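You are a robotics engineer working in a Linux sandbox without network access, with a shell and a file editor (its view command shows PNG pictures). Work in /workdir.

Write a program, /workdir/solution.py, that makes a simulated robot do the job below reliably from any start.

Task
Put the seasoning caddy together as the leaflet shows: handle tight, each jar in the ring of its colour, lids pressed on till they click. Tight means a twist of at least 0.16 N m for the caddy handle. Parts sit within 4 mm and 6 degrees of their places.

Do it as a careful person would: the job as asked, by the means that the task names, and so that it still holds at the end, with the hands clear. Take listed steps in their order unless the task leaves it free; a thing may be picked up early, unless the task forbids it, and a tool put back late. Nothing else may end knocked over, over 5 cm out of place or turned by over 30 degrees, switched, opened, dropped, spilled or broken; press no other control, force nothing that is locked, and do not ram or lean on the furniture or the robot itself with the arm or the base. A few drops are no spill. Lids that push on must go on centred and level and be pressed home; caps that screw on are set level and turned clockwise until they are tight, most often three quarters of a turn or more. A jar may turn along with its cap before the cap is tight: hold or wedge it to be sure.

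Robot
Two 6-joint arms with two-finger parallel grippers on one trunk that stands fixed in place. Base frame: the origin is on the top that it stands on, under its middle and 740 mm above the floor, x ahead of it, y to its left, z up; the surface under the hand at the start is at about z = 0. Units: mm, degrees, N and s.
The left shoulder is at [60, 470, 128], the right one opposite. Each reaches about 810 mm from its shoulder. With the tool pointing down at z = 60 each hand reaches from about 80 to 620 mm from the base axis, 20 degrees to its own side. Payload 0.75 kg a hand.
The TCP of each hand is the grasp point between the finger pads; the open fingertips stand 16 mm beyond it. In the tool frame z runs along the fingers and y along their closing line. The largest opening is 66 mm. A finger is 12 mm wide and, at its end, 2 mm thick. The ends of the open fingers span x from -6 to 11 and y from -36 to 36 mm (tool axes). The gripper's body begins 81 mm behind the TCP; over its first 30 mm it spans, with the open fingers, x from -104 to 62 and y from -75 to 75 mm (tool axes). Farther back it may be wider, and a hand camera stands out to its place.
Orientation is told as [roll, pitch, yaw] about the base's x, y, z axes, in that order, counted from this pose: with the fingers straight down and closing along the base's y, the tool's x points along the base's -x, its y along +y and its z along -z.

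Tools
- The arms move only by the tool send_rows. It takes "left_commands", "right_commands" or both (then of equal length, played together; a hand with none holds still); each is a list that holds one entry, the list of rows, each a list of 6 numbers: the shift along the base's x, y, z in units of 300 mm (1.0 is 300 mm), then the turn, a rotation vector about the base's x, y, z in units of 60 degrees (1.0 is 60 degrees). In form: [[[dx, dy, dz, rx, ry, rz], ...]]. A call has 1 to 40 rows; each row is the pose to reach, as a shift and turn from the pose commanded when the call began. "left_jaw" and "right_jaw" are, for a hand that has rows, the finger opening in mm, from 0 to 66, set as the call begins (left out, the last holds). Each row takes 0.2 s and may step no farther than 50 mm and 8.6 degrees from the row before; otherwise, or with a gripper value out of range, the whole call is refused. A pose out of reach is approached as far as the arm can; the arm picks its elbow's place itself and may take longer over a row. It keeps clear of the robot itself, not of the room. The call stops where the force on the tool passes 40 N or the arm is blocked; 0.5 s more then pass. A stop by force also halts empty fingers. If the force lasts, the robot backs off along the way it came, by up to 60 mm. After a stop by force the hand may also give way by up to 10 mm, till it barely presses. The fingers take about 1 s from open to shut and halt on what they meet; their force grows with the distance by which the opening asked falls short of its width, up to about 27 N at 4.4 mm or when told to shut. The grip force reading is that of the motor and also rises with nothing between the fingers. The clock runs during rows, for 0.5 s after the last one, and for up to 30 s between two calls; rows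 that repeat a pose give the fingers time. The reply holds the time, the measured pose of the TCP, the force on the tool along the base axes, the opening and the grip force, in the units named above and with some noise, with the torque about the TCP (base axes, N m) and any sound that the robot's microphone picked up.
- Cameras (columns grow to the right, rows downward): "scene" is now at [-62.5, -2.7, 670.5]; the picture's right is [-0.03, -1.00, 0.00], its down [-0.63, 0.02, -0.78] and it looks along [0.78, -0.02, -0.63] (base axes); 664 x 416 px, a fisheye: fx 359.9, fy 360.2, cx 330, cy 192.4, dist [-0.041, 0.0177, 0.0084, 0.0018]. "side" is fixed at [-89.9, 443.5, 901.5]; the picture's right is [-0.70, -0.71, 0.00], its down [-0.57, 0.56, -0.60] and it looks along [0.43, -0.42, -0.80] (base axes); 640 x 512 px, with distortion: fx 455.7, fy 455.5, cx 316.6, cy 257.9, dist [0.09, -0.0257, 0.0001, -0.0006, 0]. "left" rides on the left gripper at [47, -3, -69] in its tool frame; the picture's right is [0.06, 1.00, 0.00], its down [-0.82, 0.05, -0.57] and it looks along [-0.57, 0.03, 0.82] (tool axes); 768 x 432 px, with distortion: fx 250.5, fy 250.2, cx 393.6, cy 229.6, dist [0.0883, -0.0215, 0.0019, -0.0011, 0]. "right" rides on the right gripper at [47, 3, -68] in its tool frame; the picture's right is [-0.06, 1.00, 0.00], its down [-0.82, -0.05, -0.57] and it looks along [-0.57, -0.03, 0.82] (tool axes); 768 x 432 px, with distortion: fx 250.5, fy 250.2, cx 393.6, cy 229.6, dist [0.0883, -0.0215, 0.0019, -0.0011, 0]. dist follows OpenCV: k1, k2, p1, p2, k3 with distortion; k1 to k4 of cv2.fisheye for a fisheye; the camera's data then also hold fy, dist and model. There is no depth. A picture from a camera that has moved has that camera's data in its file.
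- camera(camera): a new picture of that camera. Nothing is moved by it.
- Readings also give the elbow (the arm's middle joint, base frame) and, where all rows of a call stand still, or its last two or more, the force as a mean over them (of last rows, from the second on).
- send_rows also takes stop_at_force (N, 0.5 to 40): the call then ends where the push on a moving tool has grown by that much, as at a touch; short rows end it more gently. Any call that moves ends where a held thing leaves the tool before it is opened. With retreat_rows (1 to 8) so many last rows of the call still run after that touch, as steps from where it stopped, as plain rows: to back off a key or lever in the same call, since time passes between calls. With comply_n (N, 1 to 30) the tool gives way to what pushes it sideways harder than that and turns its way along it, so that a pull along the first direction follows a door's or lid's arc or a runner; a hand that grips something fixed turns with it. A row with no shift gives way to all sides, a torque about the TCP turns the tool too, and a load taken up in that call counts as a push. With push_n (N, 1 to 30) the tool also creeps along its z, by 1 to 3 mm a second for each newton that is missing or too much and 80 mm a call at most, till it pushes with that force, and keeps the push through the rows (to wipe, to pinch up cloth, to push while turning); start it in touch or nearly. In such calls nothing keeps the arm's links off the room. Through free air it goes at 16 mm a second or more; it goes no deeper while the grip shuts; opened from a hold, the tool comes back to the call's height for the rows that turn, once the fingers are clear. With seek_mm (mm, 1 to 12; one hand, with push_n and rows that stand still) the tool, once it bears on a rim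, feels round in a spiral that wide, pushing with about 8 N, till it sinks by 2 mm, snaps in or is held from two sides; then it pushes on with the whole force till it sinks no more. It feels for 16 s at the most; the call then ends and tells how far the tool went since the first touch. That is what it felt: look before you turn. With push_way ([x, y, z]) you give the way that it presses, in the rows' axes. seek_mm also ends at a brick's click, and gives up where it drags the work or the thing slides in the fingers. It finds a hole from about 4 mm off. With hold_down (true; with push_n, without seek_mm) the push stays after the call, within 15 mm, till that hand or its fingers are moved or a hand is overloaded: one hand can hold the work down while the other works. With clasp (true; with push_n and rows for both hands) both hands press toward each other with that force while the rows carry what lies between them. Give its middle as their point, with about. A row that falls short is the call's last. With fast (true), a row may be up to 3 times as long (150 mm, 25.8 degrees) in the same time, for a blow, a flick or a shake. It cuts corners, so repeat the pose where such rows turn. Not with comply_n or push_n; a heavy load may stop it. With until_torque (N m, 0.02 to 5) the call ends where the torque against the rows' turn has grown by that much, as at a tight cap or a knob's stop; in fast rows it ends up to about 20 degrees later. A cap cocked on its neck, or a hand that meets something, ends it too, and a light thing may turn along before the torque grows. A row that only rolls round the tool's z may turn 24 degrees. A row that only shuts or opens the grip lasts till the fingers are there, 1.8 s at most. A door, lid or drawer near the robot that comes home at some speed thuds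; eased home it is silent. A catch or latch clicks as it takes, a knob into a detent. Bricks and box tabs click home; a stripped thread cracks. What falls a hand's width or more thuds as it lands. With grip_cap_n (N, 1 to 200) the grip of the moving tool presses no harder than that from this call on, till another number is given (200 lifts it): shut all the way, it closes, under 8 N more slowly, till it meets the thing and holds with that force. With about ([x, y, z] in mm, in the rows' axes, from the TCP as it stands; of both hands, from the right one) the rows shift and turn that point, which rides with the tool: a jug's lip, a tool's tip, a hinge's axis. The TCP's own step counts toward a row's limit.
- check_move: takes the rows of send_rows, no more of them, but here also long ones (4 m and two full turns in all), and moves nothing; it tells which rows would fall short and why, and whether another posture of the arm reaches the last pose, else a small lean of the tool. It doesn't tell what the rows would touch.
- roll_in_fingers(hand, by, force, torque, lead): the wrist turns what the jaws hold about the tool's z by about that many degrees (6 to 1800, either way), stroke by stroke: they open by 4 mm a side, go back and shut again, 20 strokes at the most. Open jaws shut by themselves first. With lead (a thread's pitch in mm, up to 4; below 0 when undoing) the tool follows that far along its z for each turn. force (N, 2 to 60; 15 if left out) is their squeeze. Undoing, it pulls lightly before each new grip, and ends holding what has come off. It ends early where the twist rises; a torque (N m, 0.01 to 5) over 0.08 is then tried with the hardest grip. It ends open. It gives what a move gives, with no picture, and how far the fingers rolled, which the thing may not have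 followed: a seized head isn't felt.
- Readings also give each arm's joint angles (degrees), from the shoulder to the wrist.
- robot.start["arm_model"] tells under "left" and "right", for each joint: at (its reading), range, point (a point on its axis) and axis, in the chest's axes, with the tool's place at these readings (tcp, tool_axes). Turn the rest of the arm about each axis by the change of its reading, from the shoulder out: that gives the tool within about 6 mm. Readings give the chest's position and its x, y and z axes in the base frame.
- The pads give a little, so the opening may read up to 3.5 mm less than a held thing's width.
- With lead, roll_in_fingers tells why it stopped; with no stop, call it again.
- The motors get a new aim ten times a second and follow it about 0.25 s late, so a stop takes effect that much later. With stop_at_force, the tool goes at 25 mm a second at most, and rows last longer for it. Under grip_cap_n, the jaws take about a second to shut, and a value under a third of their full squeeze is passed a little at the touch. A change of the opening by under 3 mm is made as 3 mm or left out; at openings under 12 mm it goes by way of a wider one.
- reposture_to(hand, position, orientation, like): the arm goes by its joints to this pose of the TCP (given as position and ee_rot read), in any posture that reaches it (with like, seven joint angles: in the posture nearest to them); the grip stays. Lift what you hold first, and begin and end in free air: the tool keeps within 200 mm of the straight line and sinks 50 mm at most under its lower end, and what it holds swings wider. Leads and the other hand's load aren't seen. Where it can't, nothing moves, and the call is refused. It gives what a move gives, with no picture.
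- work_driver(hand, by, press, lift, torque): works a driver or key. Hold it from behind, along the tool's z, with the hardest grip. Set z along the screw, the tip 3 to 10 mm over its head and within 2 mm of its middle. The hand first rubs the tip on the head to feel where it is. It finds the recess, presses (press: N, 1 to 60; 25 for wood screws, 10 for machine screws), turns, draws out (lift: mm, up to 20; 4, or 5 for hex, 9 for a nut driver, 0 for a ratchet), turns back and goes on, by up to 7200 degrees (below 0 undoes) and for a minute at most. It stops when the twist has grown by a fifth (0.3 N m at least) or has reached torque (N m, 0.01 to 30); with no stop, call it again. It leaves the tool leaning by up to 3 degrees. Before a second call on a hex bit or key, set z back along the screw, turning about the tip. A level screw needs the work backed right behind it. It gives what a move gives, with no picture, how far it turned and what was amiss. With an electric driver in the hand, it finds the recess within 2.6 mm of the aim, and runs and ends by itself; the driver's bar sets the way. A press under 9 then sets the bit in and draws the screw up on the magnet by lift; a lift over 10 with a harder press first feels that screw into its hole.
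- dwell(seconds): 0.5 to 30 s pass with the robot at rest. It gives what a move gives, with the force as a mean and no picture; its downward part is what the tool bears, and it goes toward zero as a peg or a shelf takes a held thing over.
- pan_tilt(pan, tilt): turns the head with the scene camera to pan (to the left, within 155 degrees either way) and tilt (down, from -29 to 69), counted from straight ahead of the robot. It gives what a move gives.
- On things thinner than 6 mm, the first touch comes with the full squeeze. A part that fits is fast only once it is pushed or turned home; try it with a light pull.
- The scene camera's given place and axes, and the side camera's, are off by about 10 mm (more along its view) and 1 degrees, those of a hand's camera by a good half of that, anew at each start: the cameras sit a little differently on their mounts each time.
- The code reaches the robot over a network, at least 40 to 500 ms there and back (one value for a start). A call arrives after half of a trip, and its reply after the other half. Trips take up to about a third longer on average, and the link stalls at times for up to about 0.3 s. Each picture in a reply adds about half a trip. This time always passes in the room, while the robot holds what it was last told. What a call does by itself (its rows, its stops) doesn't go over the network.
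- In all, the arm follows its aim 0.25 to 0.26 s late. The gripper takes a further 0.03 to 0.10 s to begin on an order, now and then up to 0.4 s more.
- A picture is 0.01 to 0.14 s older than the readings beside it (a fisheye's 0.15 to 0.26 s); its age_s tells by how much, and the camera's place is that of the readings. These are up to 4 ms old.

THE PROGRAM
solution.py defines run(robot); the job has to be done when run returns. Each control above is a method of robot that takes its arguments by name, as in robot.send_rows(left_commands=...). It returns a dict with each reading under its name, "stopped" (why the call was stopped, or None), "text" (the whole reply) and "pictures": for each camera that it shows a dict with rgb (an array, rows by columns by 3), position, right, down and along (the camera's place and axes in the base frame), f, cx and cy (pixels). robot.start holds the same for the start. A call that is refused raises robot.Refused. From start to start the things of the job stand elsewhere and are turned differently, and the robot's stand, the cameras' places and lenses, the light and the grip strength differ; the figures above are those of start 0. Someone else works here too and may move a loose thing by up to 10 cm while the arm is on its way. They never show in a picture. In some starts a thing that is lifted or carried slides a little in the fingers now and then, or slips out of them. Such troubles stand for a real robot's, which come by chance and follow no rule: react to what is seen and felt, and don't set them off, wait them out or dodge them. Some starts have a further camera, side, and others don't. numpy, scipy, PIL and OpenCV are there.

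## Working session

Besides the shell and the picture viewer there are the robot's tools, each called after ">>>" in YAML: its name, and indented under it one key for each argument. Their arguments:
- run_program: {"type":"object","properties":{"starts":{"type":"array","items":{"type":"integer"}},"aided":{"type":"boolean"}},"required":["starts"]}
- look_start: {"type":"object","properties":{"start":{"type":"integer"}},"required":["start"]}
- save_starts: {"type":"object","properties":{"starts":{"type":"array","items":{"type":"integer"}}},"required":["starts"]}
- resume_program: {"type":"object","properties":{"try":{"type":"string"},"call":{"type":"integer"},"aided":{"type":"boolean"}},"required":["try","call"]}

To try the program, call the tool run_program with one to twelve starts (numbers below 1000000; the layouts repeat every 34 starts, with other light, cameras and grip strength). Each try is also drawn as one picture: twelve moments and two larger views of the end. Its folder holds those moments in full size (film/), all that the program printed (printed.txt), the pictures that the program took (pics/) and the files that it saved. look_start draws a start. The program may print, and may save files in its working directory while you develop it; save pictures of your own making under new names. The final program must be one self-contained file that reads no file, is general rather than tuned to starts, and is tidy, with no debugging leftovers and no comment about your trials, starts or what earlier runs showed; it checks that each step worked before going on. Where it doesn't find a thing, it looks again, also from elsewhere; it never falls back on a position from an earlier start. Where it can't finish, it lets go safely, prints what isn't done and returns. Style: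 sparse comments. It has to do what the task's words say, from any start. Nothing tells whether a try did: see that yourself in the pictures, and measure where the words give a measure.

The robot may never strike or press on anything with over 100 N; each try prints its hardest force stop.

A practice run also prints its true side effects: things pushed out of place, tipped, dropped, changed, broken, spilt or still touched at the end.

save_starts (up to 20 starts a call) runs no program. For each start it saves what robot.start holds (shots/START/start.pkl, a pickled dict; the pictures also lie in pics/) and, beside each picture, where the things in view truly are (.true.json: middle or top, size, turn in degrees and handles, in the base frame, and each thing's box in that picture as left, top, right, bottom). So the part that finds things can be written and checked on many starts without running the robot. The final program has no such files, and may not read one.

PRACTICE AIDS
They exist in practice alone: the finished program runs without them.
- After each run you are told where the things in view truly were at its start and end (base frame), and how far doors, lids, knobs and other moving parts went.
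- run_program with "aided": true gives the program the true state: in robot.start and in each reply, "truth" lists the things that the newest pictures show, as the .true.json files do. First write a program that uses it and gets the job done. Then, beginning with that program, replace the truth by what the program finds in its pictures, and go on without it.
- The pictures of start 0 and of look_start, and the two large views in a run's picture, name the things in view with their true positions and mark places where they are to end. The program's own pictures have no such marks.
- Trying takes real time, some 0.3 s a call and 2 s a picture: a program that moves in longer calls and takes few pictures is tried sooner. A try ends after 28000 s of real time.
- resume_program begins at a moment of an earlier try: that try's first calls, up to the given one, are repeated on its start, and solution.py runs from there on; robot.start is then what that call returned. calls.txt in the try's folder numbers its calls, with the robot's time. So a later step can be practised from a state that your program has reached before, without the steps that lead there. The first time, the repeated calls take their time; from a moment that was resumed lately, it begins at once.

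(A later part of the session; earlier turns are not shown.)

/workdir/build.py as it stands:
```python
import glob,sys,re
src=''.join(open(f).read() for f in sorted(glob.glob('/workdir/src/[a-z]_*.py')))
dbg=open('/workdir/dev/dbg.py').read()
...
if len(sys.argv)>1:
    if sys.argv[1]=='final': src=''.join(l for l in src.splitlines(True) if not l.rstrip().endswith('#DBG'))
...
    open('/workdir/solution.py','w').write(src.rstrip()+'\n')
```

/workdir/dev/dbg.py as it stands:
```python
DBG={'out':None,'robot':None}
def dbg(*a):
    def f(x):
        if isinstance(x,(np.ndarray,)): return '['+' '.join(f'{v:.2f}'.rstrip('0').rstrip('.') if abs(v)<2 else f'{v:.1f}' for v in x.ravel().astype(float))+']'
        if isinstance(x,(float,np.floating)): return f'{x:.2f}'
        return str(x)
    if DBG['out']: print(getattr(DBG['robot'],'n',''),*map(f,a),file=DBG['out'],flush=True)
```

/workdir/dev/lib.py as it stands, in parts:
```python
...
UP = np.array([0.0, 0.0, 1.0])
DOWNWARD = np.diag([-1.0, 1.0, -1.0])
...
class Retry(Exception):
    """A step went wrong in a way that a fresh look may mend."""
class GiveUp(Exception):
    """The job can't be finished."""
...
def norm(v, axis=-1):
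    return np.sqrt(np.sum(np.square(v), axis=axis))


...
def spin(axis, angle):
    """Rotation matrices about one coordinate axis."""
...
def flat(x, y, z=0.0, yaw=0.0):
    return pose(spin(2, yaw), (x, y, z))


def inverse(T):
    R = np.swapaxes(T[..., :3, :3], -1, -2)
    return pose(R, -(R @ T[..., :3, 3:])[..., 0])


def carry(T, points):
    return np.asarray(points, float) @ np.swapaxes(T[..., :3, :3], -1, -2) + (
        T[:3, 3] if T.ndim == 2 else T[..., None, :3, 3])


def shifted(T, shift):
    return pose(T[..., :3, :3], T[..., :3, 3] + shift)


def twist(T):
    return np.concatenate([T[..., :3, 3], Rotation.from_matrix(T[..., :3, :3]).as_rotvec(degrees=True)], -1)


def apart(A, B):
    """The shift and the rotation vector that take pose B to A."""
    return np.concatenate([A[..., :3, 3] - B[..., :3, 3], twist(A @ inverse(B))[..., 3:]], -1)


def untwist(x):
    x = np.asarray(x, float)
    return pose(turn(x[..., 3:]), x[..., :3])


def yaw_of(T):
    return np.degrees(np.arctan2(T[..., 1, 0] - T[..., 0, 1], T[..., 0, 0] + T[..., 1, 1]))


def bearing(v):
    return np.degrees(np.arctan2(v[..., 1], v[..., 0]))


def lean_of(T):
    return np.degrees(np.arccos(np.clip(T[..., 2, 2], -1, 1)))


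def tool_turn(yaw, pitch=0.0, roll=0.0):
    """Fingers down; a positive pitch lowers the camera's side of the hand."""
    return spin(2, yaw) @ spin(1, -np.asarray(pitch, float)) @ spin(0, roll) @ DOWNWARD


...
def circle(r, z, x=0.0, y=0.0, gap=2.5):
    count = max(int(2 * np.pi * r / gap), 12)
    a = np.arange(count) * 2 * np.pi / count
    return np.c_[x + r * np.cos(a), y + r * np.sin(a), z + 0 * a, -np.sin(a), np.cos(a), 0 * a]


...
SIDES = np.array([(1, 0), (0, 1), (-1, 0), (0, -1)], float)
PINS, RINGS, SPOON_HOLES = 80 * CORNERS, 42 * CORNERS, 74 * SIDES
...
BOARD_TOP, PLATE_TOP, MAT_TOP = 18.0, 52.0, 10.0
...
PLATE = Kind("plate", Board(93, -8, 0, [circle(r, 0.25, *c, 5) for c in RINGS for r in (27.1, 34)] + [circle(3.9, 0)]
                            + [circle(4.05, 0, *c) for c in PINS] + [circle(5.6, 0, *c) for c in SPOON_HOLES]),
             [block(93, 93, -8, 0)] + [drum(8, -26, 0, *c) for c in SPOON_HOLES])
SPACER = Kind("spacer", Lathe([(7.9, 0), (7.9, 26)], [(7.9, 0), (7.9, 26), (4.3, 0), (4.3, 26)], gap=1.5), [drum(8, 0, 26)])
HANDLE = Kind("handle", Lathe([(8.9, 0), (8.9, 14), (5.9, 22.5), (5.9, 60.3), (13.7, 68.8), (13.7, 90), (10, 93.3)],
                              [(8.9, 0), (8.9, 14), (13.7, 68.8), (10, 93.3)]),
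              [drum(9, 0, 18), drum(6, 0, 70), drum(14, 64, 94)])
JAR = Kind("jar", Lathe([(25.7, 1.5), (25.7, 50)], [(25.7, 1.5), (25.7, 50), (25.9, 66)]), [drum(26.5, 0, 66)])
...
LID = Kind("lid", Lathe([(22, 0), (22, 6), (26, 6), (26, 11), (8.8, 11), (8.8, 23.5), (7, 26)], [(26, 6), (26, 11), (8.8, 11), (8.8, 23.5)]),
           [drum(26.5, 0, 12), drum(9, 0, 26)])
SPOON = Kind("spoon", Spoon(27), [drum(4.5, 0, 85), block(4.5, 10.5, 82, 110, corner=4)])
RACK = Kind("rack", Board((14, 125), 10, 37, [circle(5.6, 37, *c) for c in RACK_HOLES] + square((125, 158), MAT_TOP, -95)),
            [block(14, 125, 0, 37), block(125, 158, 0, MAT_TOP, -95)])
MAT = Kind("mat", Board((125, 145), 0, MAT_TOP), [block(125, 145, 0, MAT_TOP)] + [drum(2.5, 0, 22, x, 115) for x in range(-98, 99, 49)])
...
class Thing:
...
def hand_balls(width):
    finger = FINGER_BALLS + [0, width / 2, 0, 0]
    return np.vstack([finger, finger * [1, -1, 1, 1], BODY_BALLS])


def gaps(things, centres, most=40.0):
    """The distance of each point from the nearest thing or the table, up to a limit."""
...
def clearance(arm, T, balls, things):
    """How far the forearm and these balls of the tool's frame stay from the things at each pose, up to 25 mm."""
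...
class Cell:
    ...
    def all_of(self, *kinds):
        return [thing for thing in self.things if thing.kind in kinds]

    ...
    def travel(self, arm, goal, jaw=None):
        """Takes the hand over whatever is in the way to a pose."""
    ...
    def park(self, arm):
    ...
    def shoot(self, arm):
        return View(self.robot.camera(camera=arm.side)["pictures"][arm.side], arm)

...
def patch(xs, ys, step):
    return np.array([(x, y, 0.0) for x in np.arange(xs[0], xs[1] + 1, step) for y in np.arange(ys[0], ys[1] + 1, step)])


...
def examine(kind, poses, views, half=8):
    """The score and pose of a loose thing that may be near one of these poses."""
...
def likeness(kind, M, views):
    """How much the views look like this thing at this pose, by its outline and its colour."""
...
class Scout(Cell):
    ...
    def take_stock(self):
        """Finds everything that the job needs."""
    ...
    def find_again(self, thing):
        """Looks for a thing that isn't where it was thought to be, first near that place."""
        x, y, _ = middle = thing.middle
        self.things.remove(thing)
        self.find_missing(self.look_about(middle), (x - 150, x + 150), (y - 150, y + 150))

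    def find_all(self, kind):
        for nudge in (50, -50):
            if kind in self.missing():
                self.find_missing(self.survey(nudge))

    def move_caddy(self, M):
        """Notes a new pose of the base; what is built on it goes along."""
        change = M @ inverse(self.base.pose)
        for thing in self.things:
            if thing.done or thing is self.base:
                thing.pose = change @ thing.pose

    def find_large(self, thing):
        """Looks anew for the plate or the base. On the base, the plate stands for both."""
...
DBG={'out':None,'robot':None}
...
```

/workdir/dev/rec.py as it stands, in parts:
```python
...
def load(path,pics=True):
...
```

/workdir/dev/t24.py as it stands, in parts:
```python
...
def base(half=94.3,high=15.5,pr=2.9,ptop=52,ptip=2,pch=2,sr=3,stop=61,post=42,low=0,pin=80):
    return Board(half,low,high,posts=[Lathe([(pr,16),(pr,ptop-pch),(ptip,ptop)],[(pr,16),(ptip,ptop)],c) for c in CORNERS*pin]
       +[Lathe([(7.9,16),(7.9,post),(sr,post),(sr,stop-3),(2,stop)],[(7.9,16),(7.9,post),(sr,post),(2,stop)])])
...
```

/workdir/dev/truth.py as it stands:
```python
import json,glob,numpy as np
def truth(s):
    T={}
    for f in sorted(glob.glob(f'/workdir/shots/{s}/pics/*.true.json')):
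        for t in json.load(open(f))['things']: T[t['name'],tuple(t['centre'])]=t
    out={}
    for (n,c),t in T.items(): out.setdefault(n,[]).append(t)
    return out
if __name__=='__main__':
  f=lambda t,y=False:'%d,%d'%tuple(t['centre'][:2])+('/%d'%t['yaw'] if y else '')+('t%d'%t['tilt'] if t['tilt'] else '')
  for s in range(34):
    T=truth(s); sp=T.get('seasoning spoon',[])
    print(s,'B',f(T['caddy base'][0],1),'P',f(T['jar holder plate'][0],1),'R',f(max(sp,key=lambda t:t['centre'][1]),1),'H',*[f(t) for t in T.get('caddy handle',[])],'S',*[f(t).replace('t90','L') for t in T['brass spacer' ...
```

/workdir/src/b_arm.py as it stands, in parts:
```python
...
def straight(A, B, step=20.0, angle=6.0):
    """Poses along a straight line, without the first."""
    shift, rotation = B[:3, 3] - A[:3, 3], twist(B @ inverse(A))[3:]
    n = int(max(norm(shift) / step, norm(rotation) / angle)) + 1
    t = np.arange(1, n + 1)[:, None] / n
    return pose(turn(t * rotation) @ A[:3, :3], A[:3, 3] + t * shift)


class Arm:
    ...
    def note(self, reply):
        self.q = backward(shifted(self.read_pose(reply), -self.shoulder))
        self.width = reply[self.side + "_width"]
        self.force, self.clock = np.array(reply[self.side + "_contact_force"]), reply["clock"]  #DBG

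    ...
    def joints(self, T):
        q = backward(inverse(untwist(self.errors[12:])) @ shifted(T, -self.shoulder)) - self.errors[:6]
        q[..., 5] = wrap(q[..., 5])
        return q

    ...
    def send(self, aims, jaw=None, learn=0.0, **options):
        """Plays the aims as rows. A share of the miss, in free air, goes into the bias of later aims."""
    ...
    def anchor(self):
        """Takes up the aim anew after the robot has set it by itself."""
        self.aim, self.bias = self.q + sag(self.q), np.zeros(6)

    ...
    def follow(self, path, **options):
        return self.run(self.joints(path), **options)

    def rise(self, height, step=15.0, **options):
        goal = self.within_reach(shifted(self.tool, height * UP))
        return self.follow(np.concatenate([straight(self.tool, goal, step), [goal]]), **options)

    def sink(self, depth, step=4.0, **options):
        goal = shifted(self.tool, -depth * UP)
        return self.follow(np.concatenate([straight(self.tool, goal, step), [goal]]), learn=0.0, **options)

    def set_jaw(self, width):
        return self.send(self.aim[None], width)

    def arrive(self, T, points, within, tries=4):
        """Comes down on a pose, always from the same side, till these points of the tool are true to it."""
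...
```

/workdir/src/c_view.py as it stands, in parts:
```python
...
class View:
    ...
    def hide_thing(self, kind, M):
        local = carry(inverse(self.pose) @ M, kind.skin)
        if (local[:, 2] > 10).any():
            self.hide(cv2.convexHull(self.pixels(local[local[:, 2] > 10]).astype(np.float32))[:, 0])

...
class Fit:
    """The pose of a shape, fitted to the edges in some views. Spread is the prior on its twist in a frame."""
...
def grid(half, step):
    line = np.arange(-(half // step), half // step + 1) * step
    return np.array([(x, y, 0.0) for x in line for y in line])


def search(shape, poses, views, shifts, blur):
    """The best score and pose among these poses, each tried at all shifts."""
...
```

```bash
cd /workdir && cat > src/j_hands.py <<'E'
# ---------------------------------------------------------------- taking and putting

class Grip:
    """How a kind of thing is held: a point of it lies between the pads at some depth of the fingers."""

    def __init__(self, point, depth, width, opening, pitch, frames=None, foot=((0, 0, 0),)):
        self.point, self.width, self.opening, self.foot = np.array(point, float), width, opening, foot
        self.pad = np.array([3.0, 0, depth])
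        pitches = np.arange(-pitch, pitch + 1, 5 if pitch > 40 else 7.5)
        holds = pose(tool_turn(0, pitches), self.point) @ flat(*-self.pad)
        self.holds = holds if frames is None else np.concatenate([frame @ holds for frame in frames])
        self.turns = pose(spin(2, np.arange(0, 360, 15) if frames is None else np.zeros(1)))


GRIPS = {
    SPACER: Grip((0, 0, 15), 12, 16, 36, 55),
    HANDLE: Grip((0, 0, 80), 8, 28, 48, 55),
    JAR: Grip((0, 0, 52), 8, 52, 66, 30),
    LID: Grip((0, 0, 19.5), 11.5, 17.6, 40, 30),
    SPOON: Grip((0, 0, 85), 8, 9, 30, 30, [flat(0, 0, 0, a) for a in (90, -90)]),
    PLATE: Grip((0, 0, -4), 10, 30, 52, 30, [flat(*42 * side, 0, bearing(side) + a) for side in SIDES for a in (0, 180)], np.c_[PINS, np.zeros(4)]),
}
GRIPS[SPACER].turns = np.concatenate([GRIPS[SPACER].turns, pose(spin(1, 180), 26 * UP) @ GRIPS[SPACER].turns])
SCREWING_HOLD = pose(DOWNWARD, 84 * UP)
GRIPS[HANDLE].holds = np.concatenate([[SCREWING_HOLD], GRIPS[HANDLE].holds])
HOVER = 50.0


class Seat:
    """A place for a thing on another, or on the table. The thing enters it from some height on."""

    def __init__(self, on, local, entry=0.0, colour=None, finish=None, final=True):
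        self.on, self.local, self.entry, self.colour, self.finish, self.final = on, local, entry, colour, finish, final
        self.thing = None

    @property
    def pose(self):
        return self.on.pose @ self.local if self.on else self.local


def squared_up(kind, M):
    """The pose of a round thing that leans, turned on its axis so that its y is level."""
    if kind in (PLATE, SPOON) or not 3 < lean_of(M) < 177:
        return M
    return pose(spin(2, bearing(M[:3, 2])) @ spin(1, lean_of(M)), M[:3, 3])


class Hands(Scout):
    """Plans holds, takes things and puts them on their seats."""

    def costs(self, arm, kind, M, without, holds=None, rise=HOVER):
        """What each hold costs at each turn of a thing at this pose; infinite where it can't be had."""
        grip = GRIPS[kind]
        T = M @ grip.turns @ (grip.holds if holds is None else holds)[:, None]
        shape, T = T.shape[:2], T.reshape(-1, 4, 4)
        slack = np.minimum(arm.slack(T), arm.slack(shifted(T, rise * UP)) + 6)
        tilt, heel = 180 - lean_of(T), np.degrees(np.arcsin(np.abs(T[:, 2, 1]).clip(0, 1)))
        cost, fit = np.full(len(T), np.inf), (slack > 1) & (tilt < 60) & (heel < 30)
        if fit.any():
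            T, balls = T[fit], hand_balls(grip.opening)
            room = [self.room(arm, shifted(T, z * UP), balls, without) for z in (0, 6, 22, rise)]
            own = np.min([clearance(arm, shifted(T, z * UP), balls, [Thing(kind, M)]) for z in (3, 15, 30)], 0) if kind is not PLATE else 9
            free = np.minimum(np.min(room[1:], 0), own + 4)
            cost[fit] = np.where((room[0] > -0.5) & (free > 2), 0.25 * np.maximum(8 - free, 0) ** 2, np.inf)
        cost += 0.02 * np.maximum(18 - slack, 0) ** 2 + (tilt / 20) ** 2 + (heel / 8) ** 2
        return cost.reshape(shape)

    def take_costs(self, thing):
        M = squared_up(thing.kind, thing.pose)
        return np.array([self.costs(arm, thing.kind, M, [thing]).min(1) for arm in self.arms])

    def put_costs(self, kind, seat, without=()):
        costs = np.array([self.costs(arm, kind, seat.pose, without, rise=max(seat.entry + 25, 40)).min(1) for arm in self.arms])
        if kind is HANDLE and seat.final:
            costs[:, 1:] = np.inf
        return costs

    def spare_seats(self, thing, near, count=5):
        """Free places where a thing can be set down for a while, the handiest to these points first."""
        if thing.kind is PLATE:
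            return [Seat(None, pose(thing.pose[:3, :3] @ spin(2, a), thing.pose[:3, 3]), final=False) for a in (90, 180, 270)] + [
                Seat(self.base, flat(0, 0, PLATE_TOP, a), 18, final=False) for a in (90, 180, 270)]
        if thing.kind is SPOON:
            seats = [Seat(self.plate, flat(*hole, -24, bearing(hole) + a), 24, final=False) for hole in SPOON_HOLES for a in (0, 180)]
            return [seat for seat in seats if all(norm(seat.pose[:3, 3] - spoon.pose[:3, 3]) > 20 for spoon in self.all_of(SPOON) if spoon is not thing)]
        spots, r = patch((110, 500), (-420, 420), 15), thing.kind.high[0]
        others = [other for other in self.things if other is not thing]
        raised = gaps(self.all_of(MAT, RACK), spots[:, None] + circle(r + 8, 5, gap=10)[:, :3]) < 0
        spots[:, 2] = MAT_TOP * raised.all(1)
        free = np.min([gaps(others, spots + z * UP, 90.0) + np.where(z < 40, 0, 10) for z in (60,)], 0)
        low = np.min(gaps(others, spots[:, None] + np.vstack([circle(r + 14, 7, gap=8), circle(r / 2, 7)])[:, :3]), 1)
        cost = sum(np.maximum(norm(spots[:, :2] - point[:2]) - 400, 0) ** 2 for point in near) / 100 + np.maximum(70 - free, 0) * 4
        cost += 0.05 * norm(spots - self.base.pose[:3, 3])
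        cost[(raised.any(1) != raised.all(1)) | (low < 6)] = np.inf
        seats = []
        while len(seats) < count and np.isfinite(cost.min()):
            seats.append(Seat(None, flat(*spots[cost.argmin()]), final=False))
            cost[norm(spots - spots[cost.argmin()]) < 50] = np.inf
        return seats

    def plan(self, thing, seat):
        """The arm and hold to take a thing with, and where to put it: on its seat, or down for a better hold."""
        takes, puts = self.take_costs(thing), self.put_costs(thing.kind, seat, [thing])
        best = ((takes + puts).min(), takes + puts, seat)
        if best[0] > 13 + takes.min() + puts.min() - 1 and np.isfinite(takes.min() + puts.min()):
            near = [self.arms[costs.min(1).argmin()].shoulder for costs in (takes, puts)]
            for spare in self.spare_seats(thing, near):
                between = self.put_costs(thing.kind, spare, [thing])
                cost = 12 + (takes + between).min() + (between + puts).min()
                if cost < best[0]:
                    best = (cost, takes + between, spare)
        if not np.isfinite(best[0]):
            raise Retry("no hold on the " + thing.name + " gets it to its place")
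        side, hold = np.unravel_index(best[1].argmin(), takes.shape)
        dbg('plan', thing.name, thing.middle, lean_of(thing.pose), self.arms[side].side, 'hold', hold, 'cost', best[0], takes.min(), puts.min(), 'to', best[2].pose[:3, 3], best[2].final)  #DBG
        return self.arms[side], GRIPS[thing.kind].holds[hold], best[2]

    def best_turn(self, arm, kind, M, hold, without, rise=HOVER):
        turns = GRIPS[kind].turns
        cost = self.costs(arm, kind, M, without, hold[None], rise)[0] + np.abs(arm.joints(M @ turns @ hold)[:, 5] - arm.q[5]) / 120
        if not np.isfinite(cost.min()):
            raise Retry("no free hold on the " + kind.name)
        return turns[cost.argmin()]

    def spot(self, thing, view):
        """Corrects the pose of a thing from a close view; tells whether it is there."""
        for other in self.all_of(JAR, LID, HANDLE, SPOON):
            if other is not thing and (thing.kind is PLATE or norm(other.middle - view.pose[:3, 3]) < norm(thing.middle - view.pose[:3, 3]) - 30):
                view.hide_thing(other.kind, other.pose)
        score, M = examine(thing.kind, [thing.pose], [view], 10)
        dbg('  spot', thing.name, score, apart(M, thing.pose))  #DBG
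        if score > 0.25:
            thing.pose = M
        return score > 0.25

    def take(self, arm, thing, hold):
        kind, grip = thing.kind, GRIPS[thing.kind]
        thing.pose = squared_up(kind, thing.pose)
        thing.pose = thing.pose @ self.best_turn(arm, kind, thing.pose, hold, [thing])
        self.doubted = thing
        self.travel(arm, shifted(thing.pose @ hold, HOVER * UP), grip.opening)
        if not self.spot(thing, self.shoot(arm)):
            raise Retry("the " + thing.name + " is not where it was")
        T = thing.pose @ hold
        arm.follow(straight(arm.tool, shifted(T, 14 * UP), 15)[[*range(1), -1, -1]])
        miss = arm.arrive(shifted(T, 3 * UP), [grip.pad], 1.0, 3)
        if miss[2] > -2:
            arm.sink(3 + miss[2])
        arm.set_jaw(0)
        dbg('  closed', arm.width, twist(inverse(T) @ arm.tool))  #DBG
        if abs(arm.width + 1.5 - grip.width) > 4.5:
            raise Retry("the fingers missed the " + thing.name)
        stray = twist(flat(*-grip.pad) @ inverse(arm.tool) @ thing.pose @ hold @ flat(*grip.pad)) * [1, 0, 1, 0, 1, 0]
        arm.load, arm.grip = thing, flat(*grip.pad) @ untwist(stray) @ flat(*-grip.pad) @ inverse(hold)
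        arm.rise(HOVER)

    def check_load(self, arm, view):
        """Measures how the load sits in the fingers."""
        kind, grip, tool = arm.load.kind, GRIPS[arm.load.kind], arm.tool
        if arm.width + 1.5 < grip.width - 4.5:
            raise Retry("the " + kind.name + " is no longer held")
        frame, M = tool @ flat(*grip.pad), tool @ arm.grip
        tips = frame @ pose(spin(1, np.arange(-15, 16, 3))) @ inverse(frame) @ M
        slid = search(kind.shape, tips, [view], grid(12, 1.5)[:, [0, 2, 1]] @ tool[:3, :3].T, 1.2)[1]
        tries = [Fit(kind.shape, start, [view], [spread, 0.7, spread, 1, 2 * spread, 3], (4, 3, 2, 1.5), frame) for start, spread in ((M, 1), (slid, 2))]
        scores = [likeness(kind, fit.pose, [view]) for fit in tries]
        found = tries[int(scores[1] > scores[0] + 0.06)].pose
        dbg('  load', arm.width, np.array(scores), *[twist(inverse(frame) @ fit.pose @ inverse(M) @ frame) for fit in tries])  #DBG
        arm.grip = inverse(tool) @ found
        view.hide_thing(kind, found)

    def check_caddy(self, view):
        """Corrects the pose of the caddy from a close view."""
        shown = self.plate if self.plate.done else self.base
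        for other in self.all_of(SPACER, HANDLE, JAR, LID, SPOON):
            if other is not view.arm.load and norm(other.middle - shown.pose[:3, 3]) < 170 and (other.kind is not SPACER or shown is self.base):
                view.hide_thing(other.kind, other.pose)
        M = search(shown.kind.shape, [shown.pose @ flat(0, 0, 0, a) for a in (-3, 0, 3)], [view], grid(8, 1), 1.2)[1]
        fit = Fit(shown.kind.shape, M, [view], [3, 3, 0.7, 0.15, 0.15, 2], (4, 3, 2, 1.5), prior=shown.pose)
        dbg('  caddy', fit.share, fit.count, apart(fit.pose, shown.pose))  #DBG
        if fit.count < 60 or view.arm.load is self.plate:
            return
        if fit.share < 0.35:
            self.doubted = self.base
            raise Retry("the caddy is not where it was")
        level = flat(*fit.pose[:3, 3], yaw_of(fit.pose))
        self.move_caddy(level @ inverse(shown.pose) @ self.base.pose)

    def put(self, arm, seat):
        thing, grip = arm.load, GRIPS[arm.load.kind]
        turned = self.best_turn(arm, thing.kind, seat.pose, inverse(arm.grip), [thing], seat.entry + 25)
        for attempt in range(3):
            self.travel(arm, shifted(seat.pose @ turned @ inverse(arm.grip), (seat.entry + 22) * UP))
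            view = self.shoot(arm)
            self.check_load(arm, view)
            if seat.on:
                self.check_caddy(view)
            T = shifted(seat.pose @ turned @ inverse(arm.grip), (seat.entry + 4) * UP)
            arm.arrive(T, carry(arm.grip @ inverse(turned), grip.foot), 0.7 if seat.on else 2.5)
            if self.lower(arm, seat):
                break
            arm.rise(seat.entry + 15 - self.height_over(arm, seat))
        else:
            raise Retry("the " + thing.name + " doesn't go into its place")
        self.let_go(arm, seat, turned)

    @staticmethod
    def height_over(arm, seat):
        return (arm.tool @ arm.grip @ flat(*arm.load.kind.middle * (arm.load.kind is SPACER)))[2, 3] - seat.pose[2, 3] - 13 * (arm.load.kind is SPACER)

    def lower(self, arm, seat):
        """Lowers the load step by step till it bears; tells whether it has got home."""
        sought = False
        for _ in range(9):
            before = self.height_over(arm, seat)
            step = min(before + 2, 11)
            arm.sink(step)
            now = self.height_over(arm, seat)
            dbg('    sink', step, before, now, arm.force, (arm.tool @ arm.grip - seat.pose)[:2, 3])  #DBG
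            if now < 1.5 or step < 11 and now < 4:
                return True
            if before - now < 0.5 * step:
                if sought or not seat.on:
                    return now < 4
                sought = True
                reply = arm.send(arm.aim[None], seek_mm=4, push_n=8, push_way=[0, 0, -1])
                dbg('    seek', self.height_over(arm, seat), reply['text'].replace('\n', ' ')[-300:])  #DBG
        return False

    def let_go(self, arm, seat, turned):
        thing, grip = arm.load, GRIPS[arm.load.kind]
        if seat.finish:
            seat.finish(arm, seat)
        arm.set_jaw(grip.opening)
        arm.load, thing.pose = None, seat.pose @ turned
        arm.rise(HOVER)
        self.doubted = thing
        if not self.spot(thing, self.shoot(arm)):
            raise Retry("the " + thing.name + " didn't stay where it was put")
        if seat.final:
            seat.thing, thing.done = thing, True
            thing.pose = seat.pose if thing.kind is not PLATE else flat(*thing.pose[:3, 3], yaw_of(thing.pose))


E
cat > src/k_job.py <<'E'
# ---------------------------------------------------------------- the job

class Job(Hands):
    def __init__(self, robot):
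        super().__init__(robot)
        self.doubted = None

    def fill(self, kind, seats):
        """Brings a thing of this kind to each seat, the hardest seat first."""
        faults = 0
        while any(not seat.thing for seat in seats):
            try:
                self.find_all(kind)
                thing, seat = self.next_pair(kind, [seat for seat in seats if not seat.thing])
                arm, hold, stop = self.plan(thing, seat)
                self.take(arm, thing, hold)
                self.put(arm, stop)
                dbg('PUT', thing.name, stop.final, arm.clock)  #DBG
            except Retry as why:
                dbg('RETRY', why)  #DBG
                faults += 1
                if faults > 3:
                    raise GiveUp(str(why))
                self.recover()

    def next_pair(self, kind, seats):
        things = [thing for thing in self.all_of(kind) if not thing.done]
        takes = [self.take_costs(thing) for thing in things]
        pairs = []
        for seat in seats:
            puts = self.put_costs(kind, seat, things)
            options = [(min((take + puts).min(), 14 + take.min() + puts.min(), 999), i) for i, take in enumerate(takes)
                       if not seat.colour or things[i].colour == seat.colour]
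            if options:
                cost, i = min(options)
                pairs.append((cost if cost < 999 else -1, things[i], seat))
        if not pairs:
            raise Retry("a " + kind.name + " is missing")
        return max(pairs, key=lambda pair: pair[0])[1:]

    def recover(self):
        for arm in self.arms:
            if arm.load:
                raise GiveUp("holding")
            if not arm.parked:
                arm.set_jaw(max(arm.width, 30) + 10)
                arm.rise(40)
        thing, self.doubted = self.doubted, None
        if thing in (self.plate, self.base):
            self.find_large(thing)
        elif thing:
            self.find_again(thing)

    def tighten(self, arm, seat):
        reply = self.robot.roll_in_fingers(hand=arm.side, by=1440, force=20, torque=0.25, lead=1.0)
        arm.note(reply)
        arm.anchor()
        dbg('  roll', reply['text'].replace('\n', ' '))  #DBG

    def press(self, arm, seat):
        for _ in range(6):
            reply = arm.sink(4)
            dbg('    press', self.height_over(arm, seat), arm.force, 'click' in reply['text'], reply['text'].replace('\n', ' ')[-120:])  #DBG
            if "click" in reply["text"]:
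                break

    def build(self):
        self.take_stock()
        self.fill(SPACER, [Seat(self.base, flat(*pin, BOARD_TOP), 36) for pin in PINS])
        self.fill(PLATE, [Seat(self.base, flat(0, 0, PLATE_TOP), 18)])
        self.fill(HANDLE, [Seat(self.base, flat(0, 0, PLATE_TOP + 2), 8, finish=self.tighten)])
        self.fill(JAR, [Seat(self.plate, flat(*ring, BOARD_TOP - PLATE_TOP), 34, colour) for colour, ring in self.rings.items()])
        self.fill(LID, [Seat(jar, flat(0, 0, 63), 3, finish=self.press) for jar in self.all_of(JAR)])
        self.fill(SPOON, [Seat(self.plate, flat(*hole, -24, bearing(hole)), 24) for hole in SPOON_HOLES])


def run(robot):
    job = Job(robot)
    try:
        job.build()
    except (GiveUp, Retry) as why:
        print("Not finished:", why)
    for arm in job.arms:
        job.park(arm)
E
cat > dev/x3.py <<'E'
_run=run
def run(robot):
    import traceback
    robot=Rec(robot); DBG.update(out=open('out.txt','w'),robot=robot)
    try: _run(robot)
    except Exception:
        dbg(traceback.format_exc()); print(traceback.format_exc()[-300:])
    import resource; dbg('mem',resource.getrusage(0).ru_maxrss//1024,'cpu',resource.getrusage(0).ru_utime)
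E
cat dev/dry.py; python3 build.py dev/x3.py
```

```text
"""kinematic dry run without pictures: python3 dev/dry.py start"""
import sys,pickle,os,numpy as np,json,glob
sys.path[:0]=['/workdir','/workdir/dev']
import solution as S
from scipy.spatial.transform import Rotation
from truth import truth
class Dry:
    class Refused(Exception): pass
    def __init__(s,n):
        s.start=pickle.load(open(f'/workdir/shots/{n}/start.pkl','rb')); s.start['truth']=[t for l in truth(n).values() for t in l]
        s.A={h:S.Arm(s,h) for h in('left','right')}; s.T={h:a.read_pose(s.start) for h,a in s.A.items()}; s.t=0; s.w={'left':66,'right':66}
    def reply(s):
        r={'stopped':None,'text':'','clock':s.t,'pictures':{}}
        for h,T in s.T.items():
            r[h+'_position']=T[:3,3]; r[h+'_ee_rot']=Rotation.from_matrix(T[:3,:3]@S.DOWNWARD).as_euler('xyz',degrees=True); r[h+'_width']=s.w[h]; r[h+'_contact_force']=[0,0,0]
        return r
    def send_rows(s,**k):
        for h in s.T:
            if h+'_commands' in k:
                R=np.array(k[h+'_commands'][0]); assert len(R)<=40; d=np.diff(np.vstack([0*R[0],R]),axis=0); assert S.norm(d[:,:3]).max()*300<=50
                M=Rotation.from_rotvec(np.vstack([0*R[0,3:],R[:,3:]])*60,degrees=True); assert np.degrees((M[1:]*M[:-1].inv()).magnitude()).max()<=8.6
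                s.T[h]=S.pose(S.turn(R[-1,3:]*60)@s.T[h][:3,:3],s.T[h][:3,3]+R[-1,:3]*300); s.t+=.2*len(R)+.8; s.w[h]=k.get(h+'_jaw',s.w[h])
        return s.reply()
    def camera(s,camera):
        p=dict(s.start['pictures'][camera])
        if camera in s.T:
            C=s.T[camera]@s.A[camera].lens; p.update(position=C[:3,3],right=C[:3,0],down=C[:3,1],along=C[:3,2])
        return {'pictures':{camera:p}}
    def __getattr__(s,n): return lambda **k:s.reply()
if __name__=='__main__':
    os.makedirs('/tmp/dry',exist_ok=True); os.chdir('/tmp/dry'); S.run(Dry(int(sys.argv[1]))); print(open('out.txt').read())
```

```bash
cd /workdir && wc -l src/*.py && cat build.py
```

```text
  116 src/a_geom.py
  193 src/b_arm.py
  202 src/c_view.py
  154 src/d_shapes.py
   61 src/e_rig.py
   42 src/f_room.py
  110 src/g_cell.py
  138 src/h_find.py
  207 src/i_scout.py
  244 src/j_hands.py
   84 src/k_job.py
 1551 total
import glob,sys,re
src=''.join(open(f).read() for f in sorted(glob.glob('/workdir/src/[a-z]_*.py')))
dbg=open('/workdir/dev/dbg.py').read()
open('/workdir/dev/lib.py','w').write(src+'\n'+dbg)
if len(sys.argv)>1:
    if sys.argv[1]=='final': src=''.join(l for l in src.splitlines(True) if not l.rstrip().endswith('#DBG'))
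    else: src+='\n'+dbg+'\nimport sys; sys.path.insert(0,"/workdir/dev")\nfrom rec import Rec\n'+open(sys.argv[1]).read()
    open('/workdir/solution.py','w').write(src.rstrip()+'\n')
```

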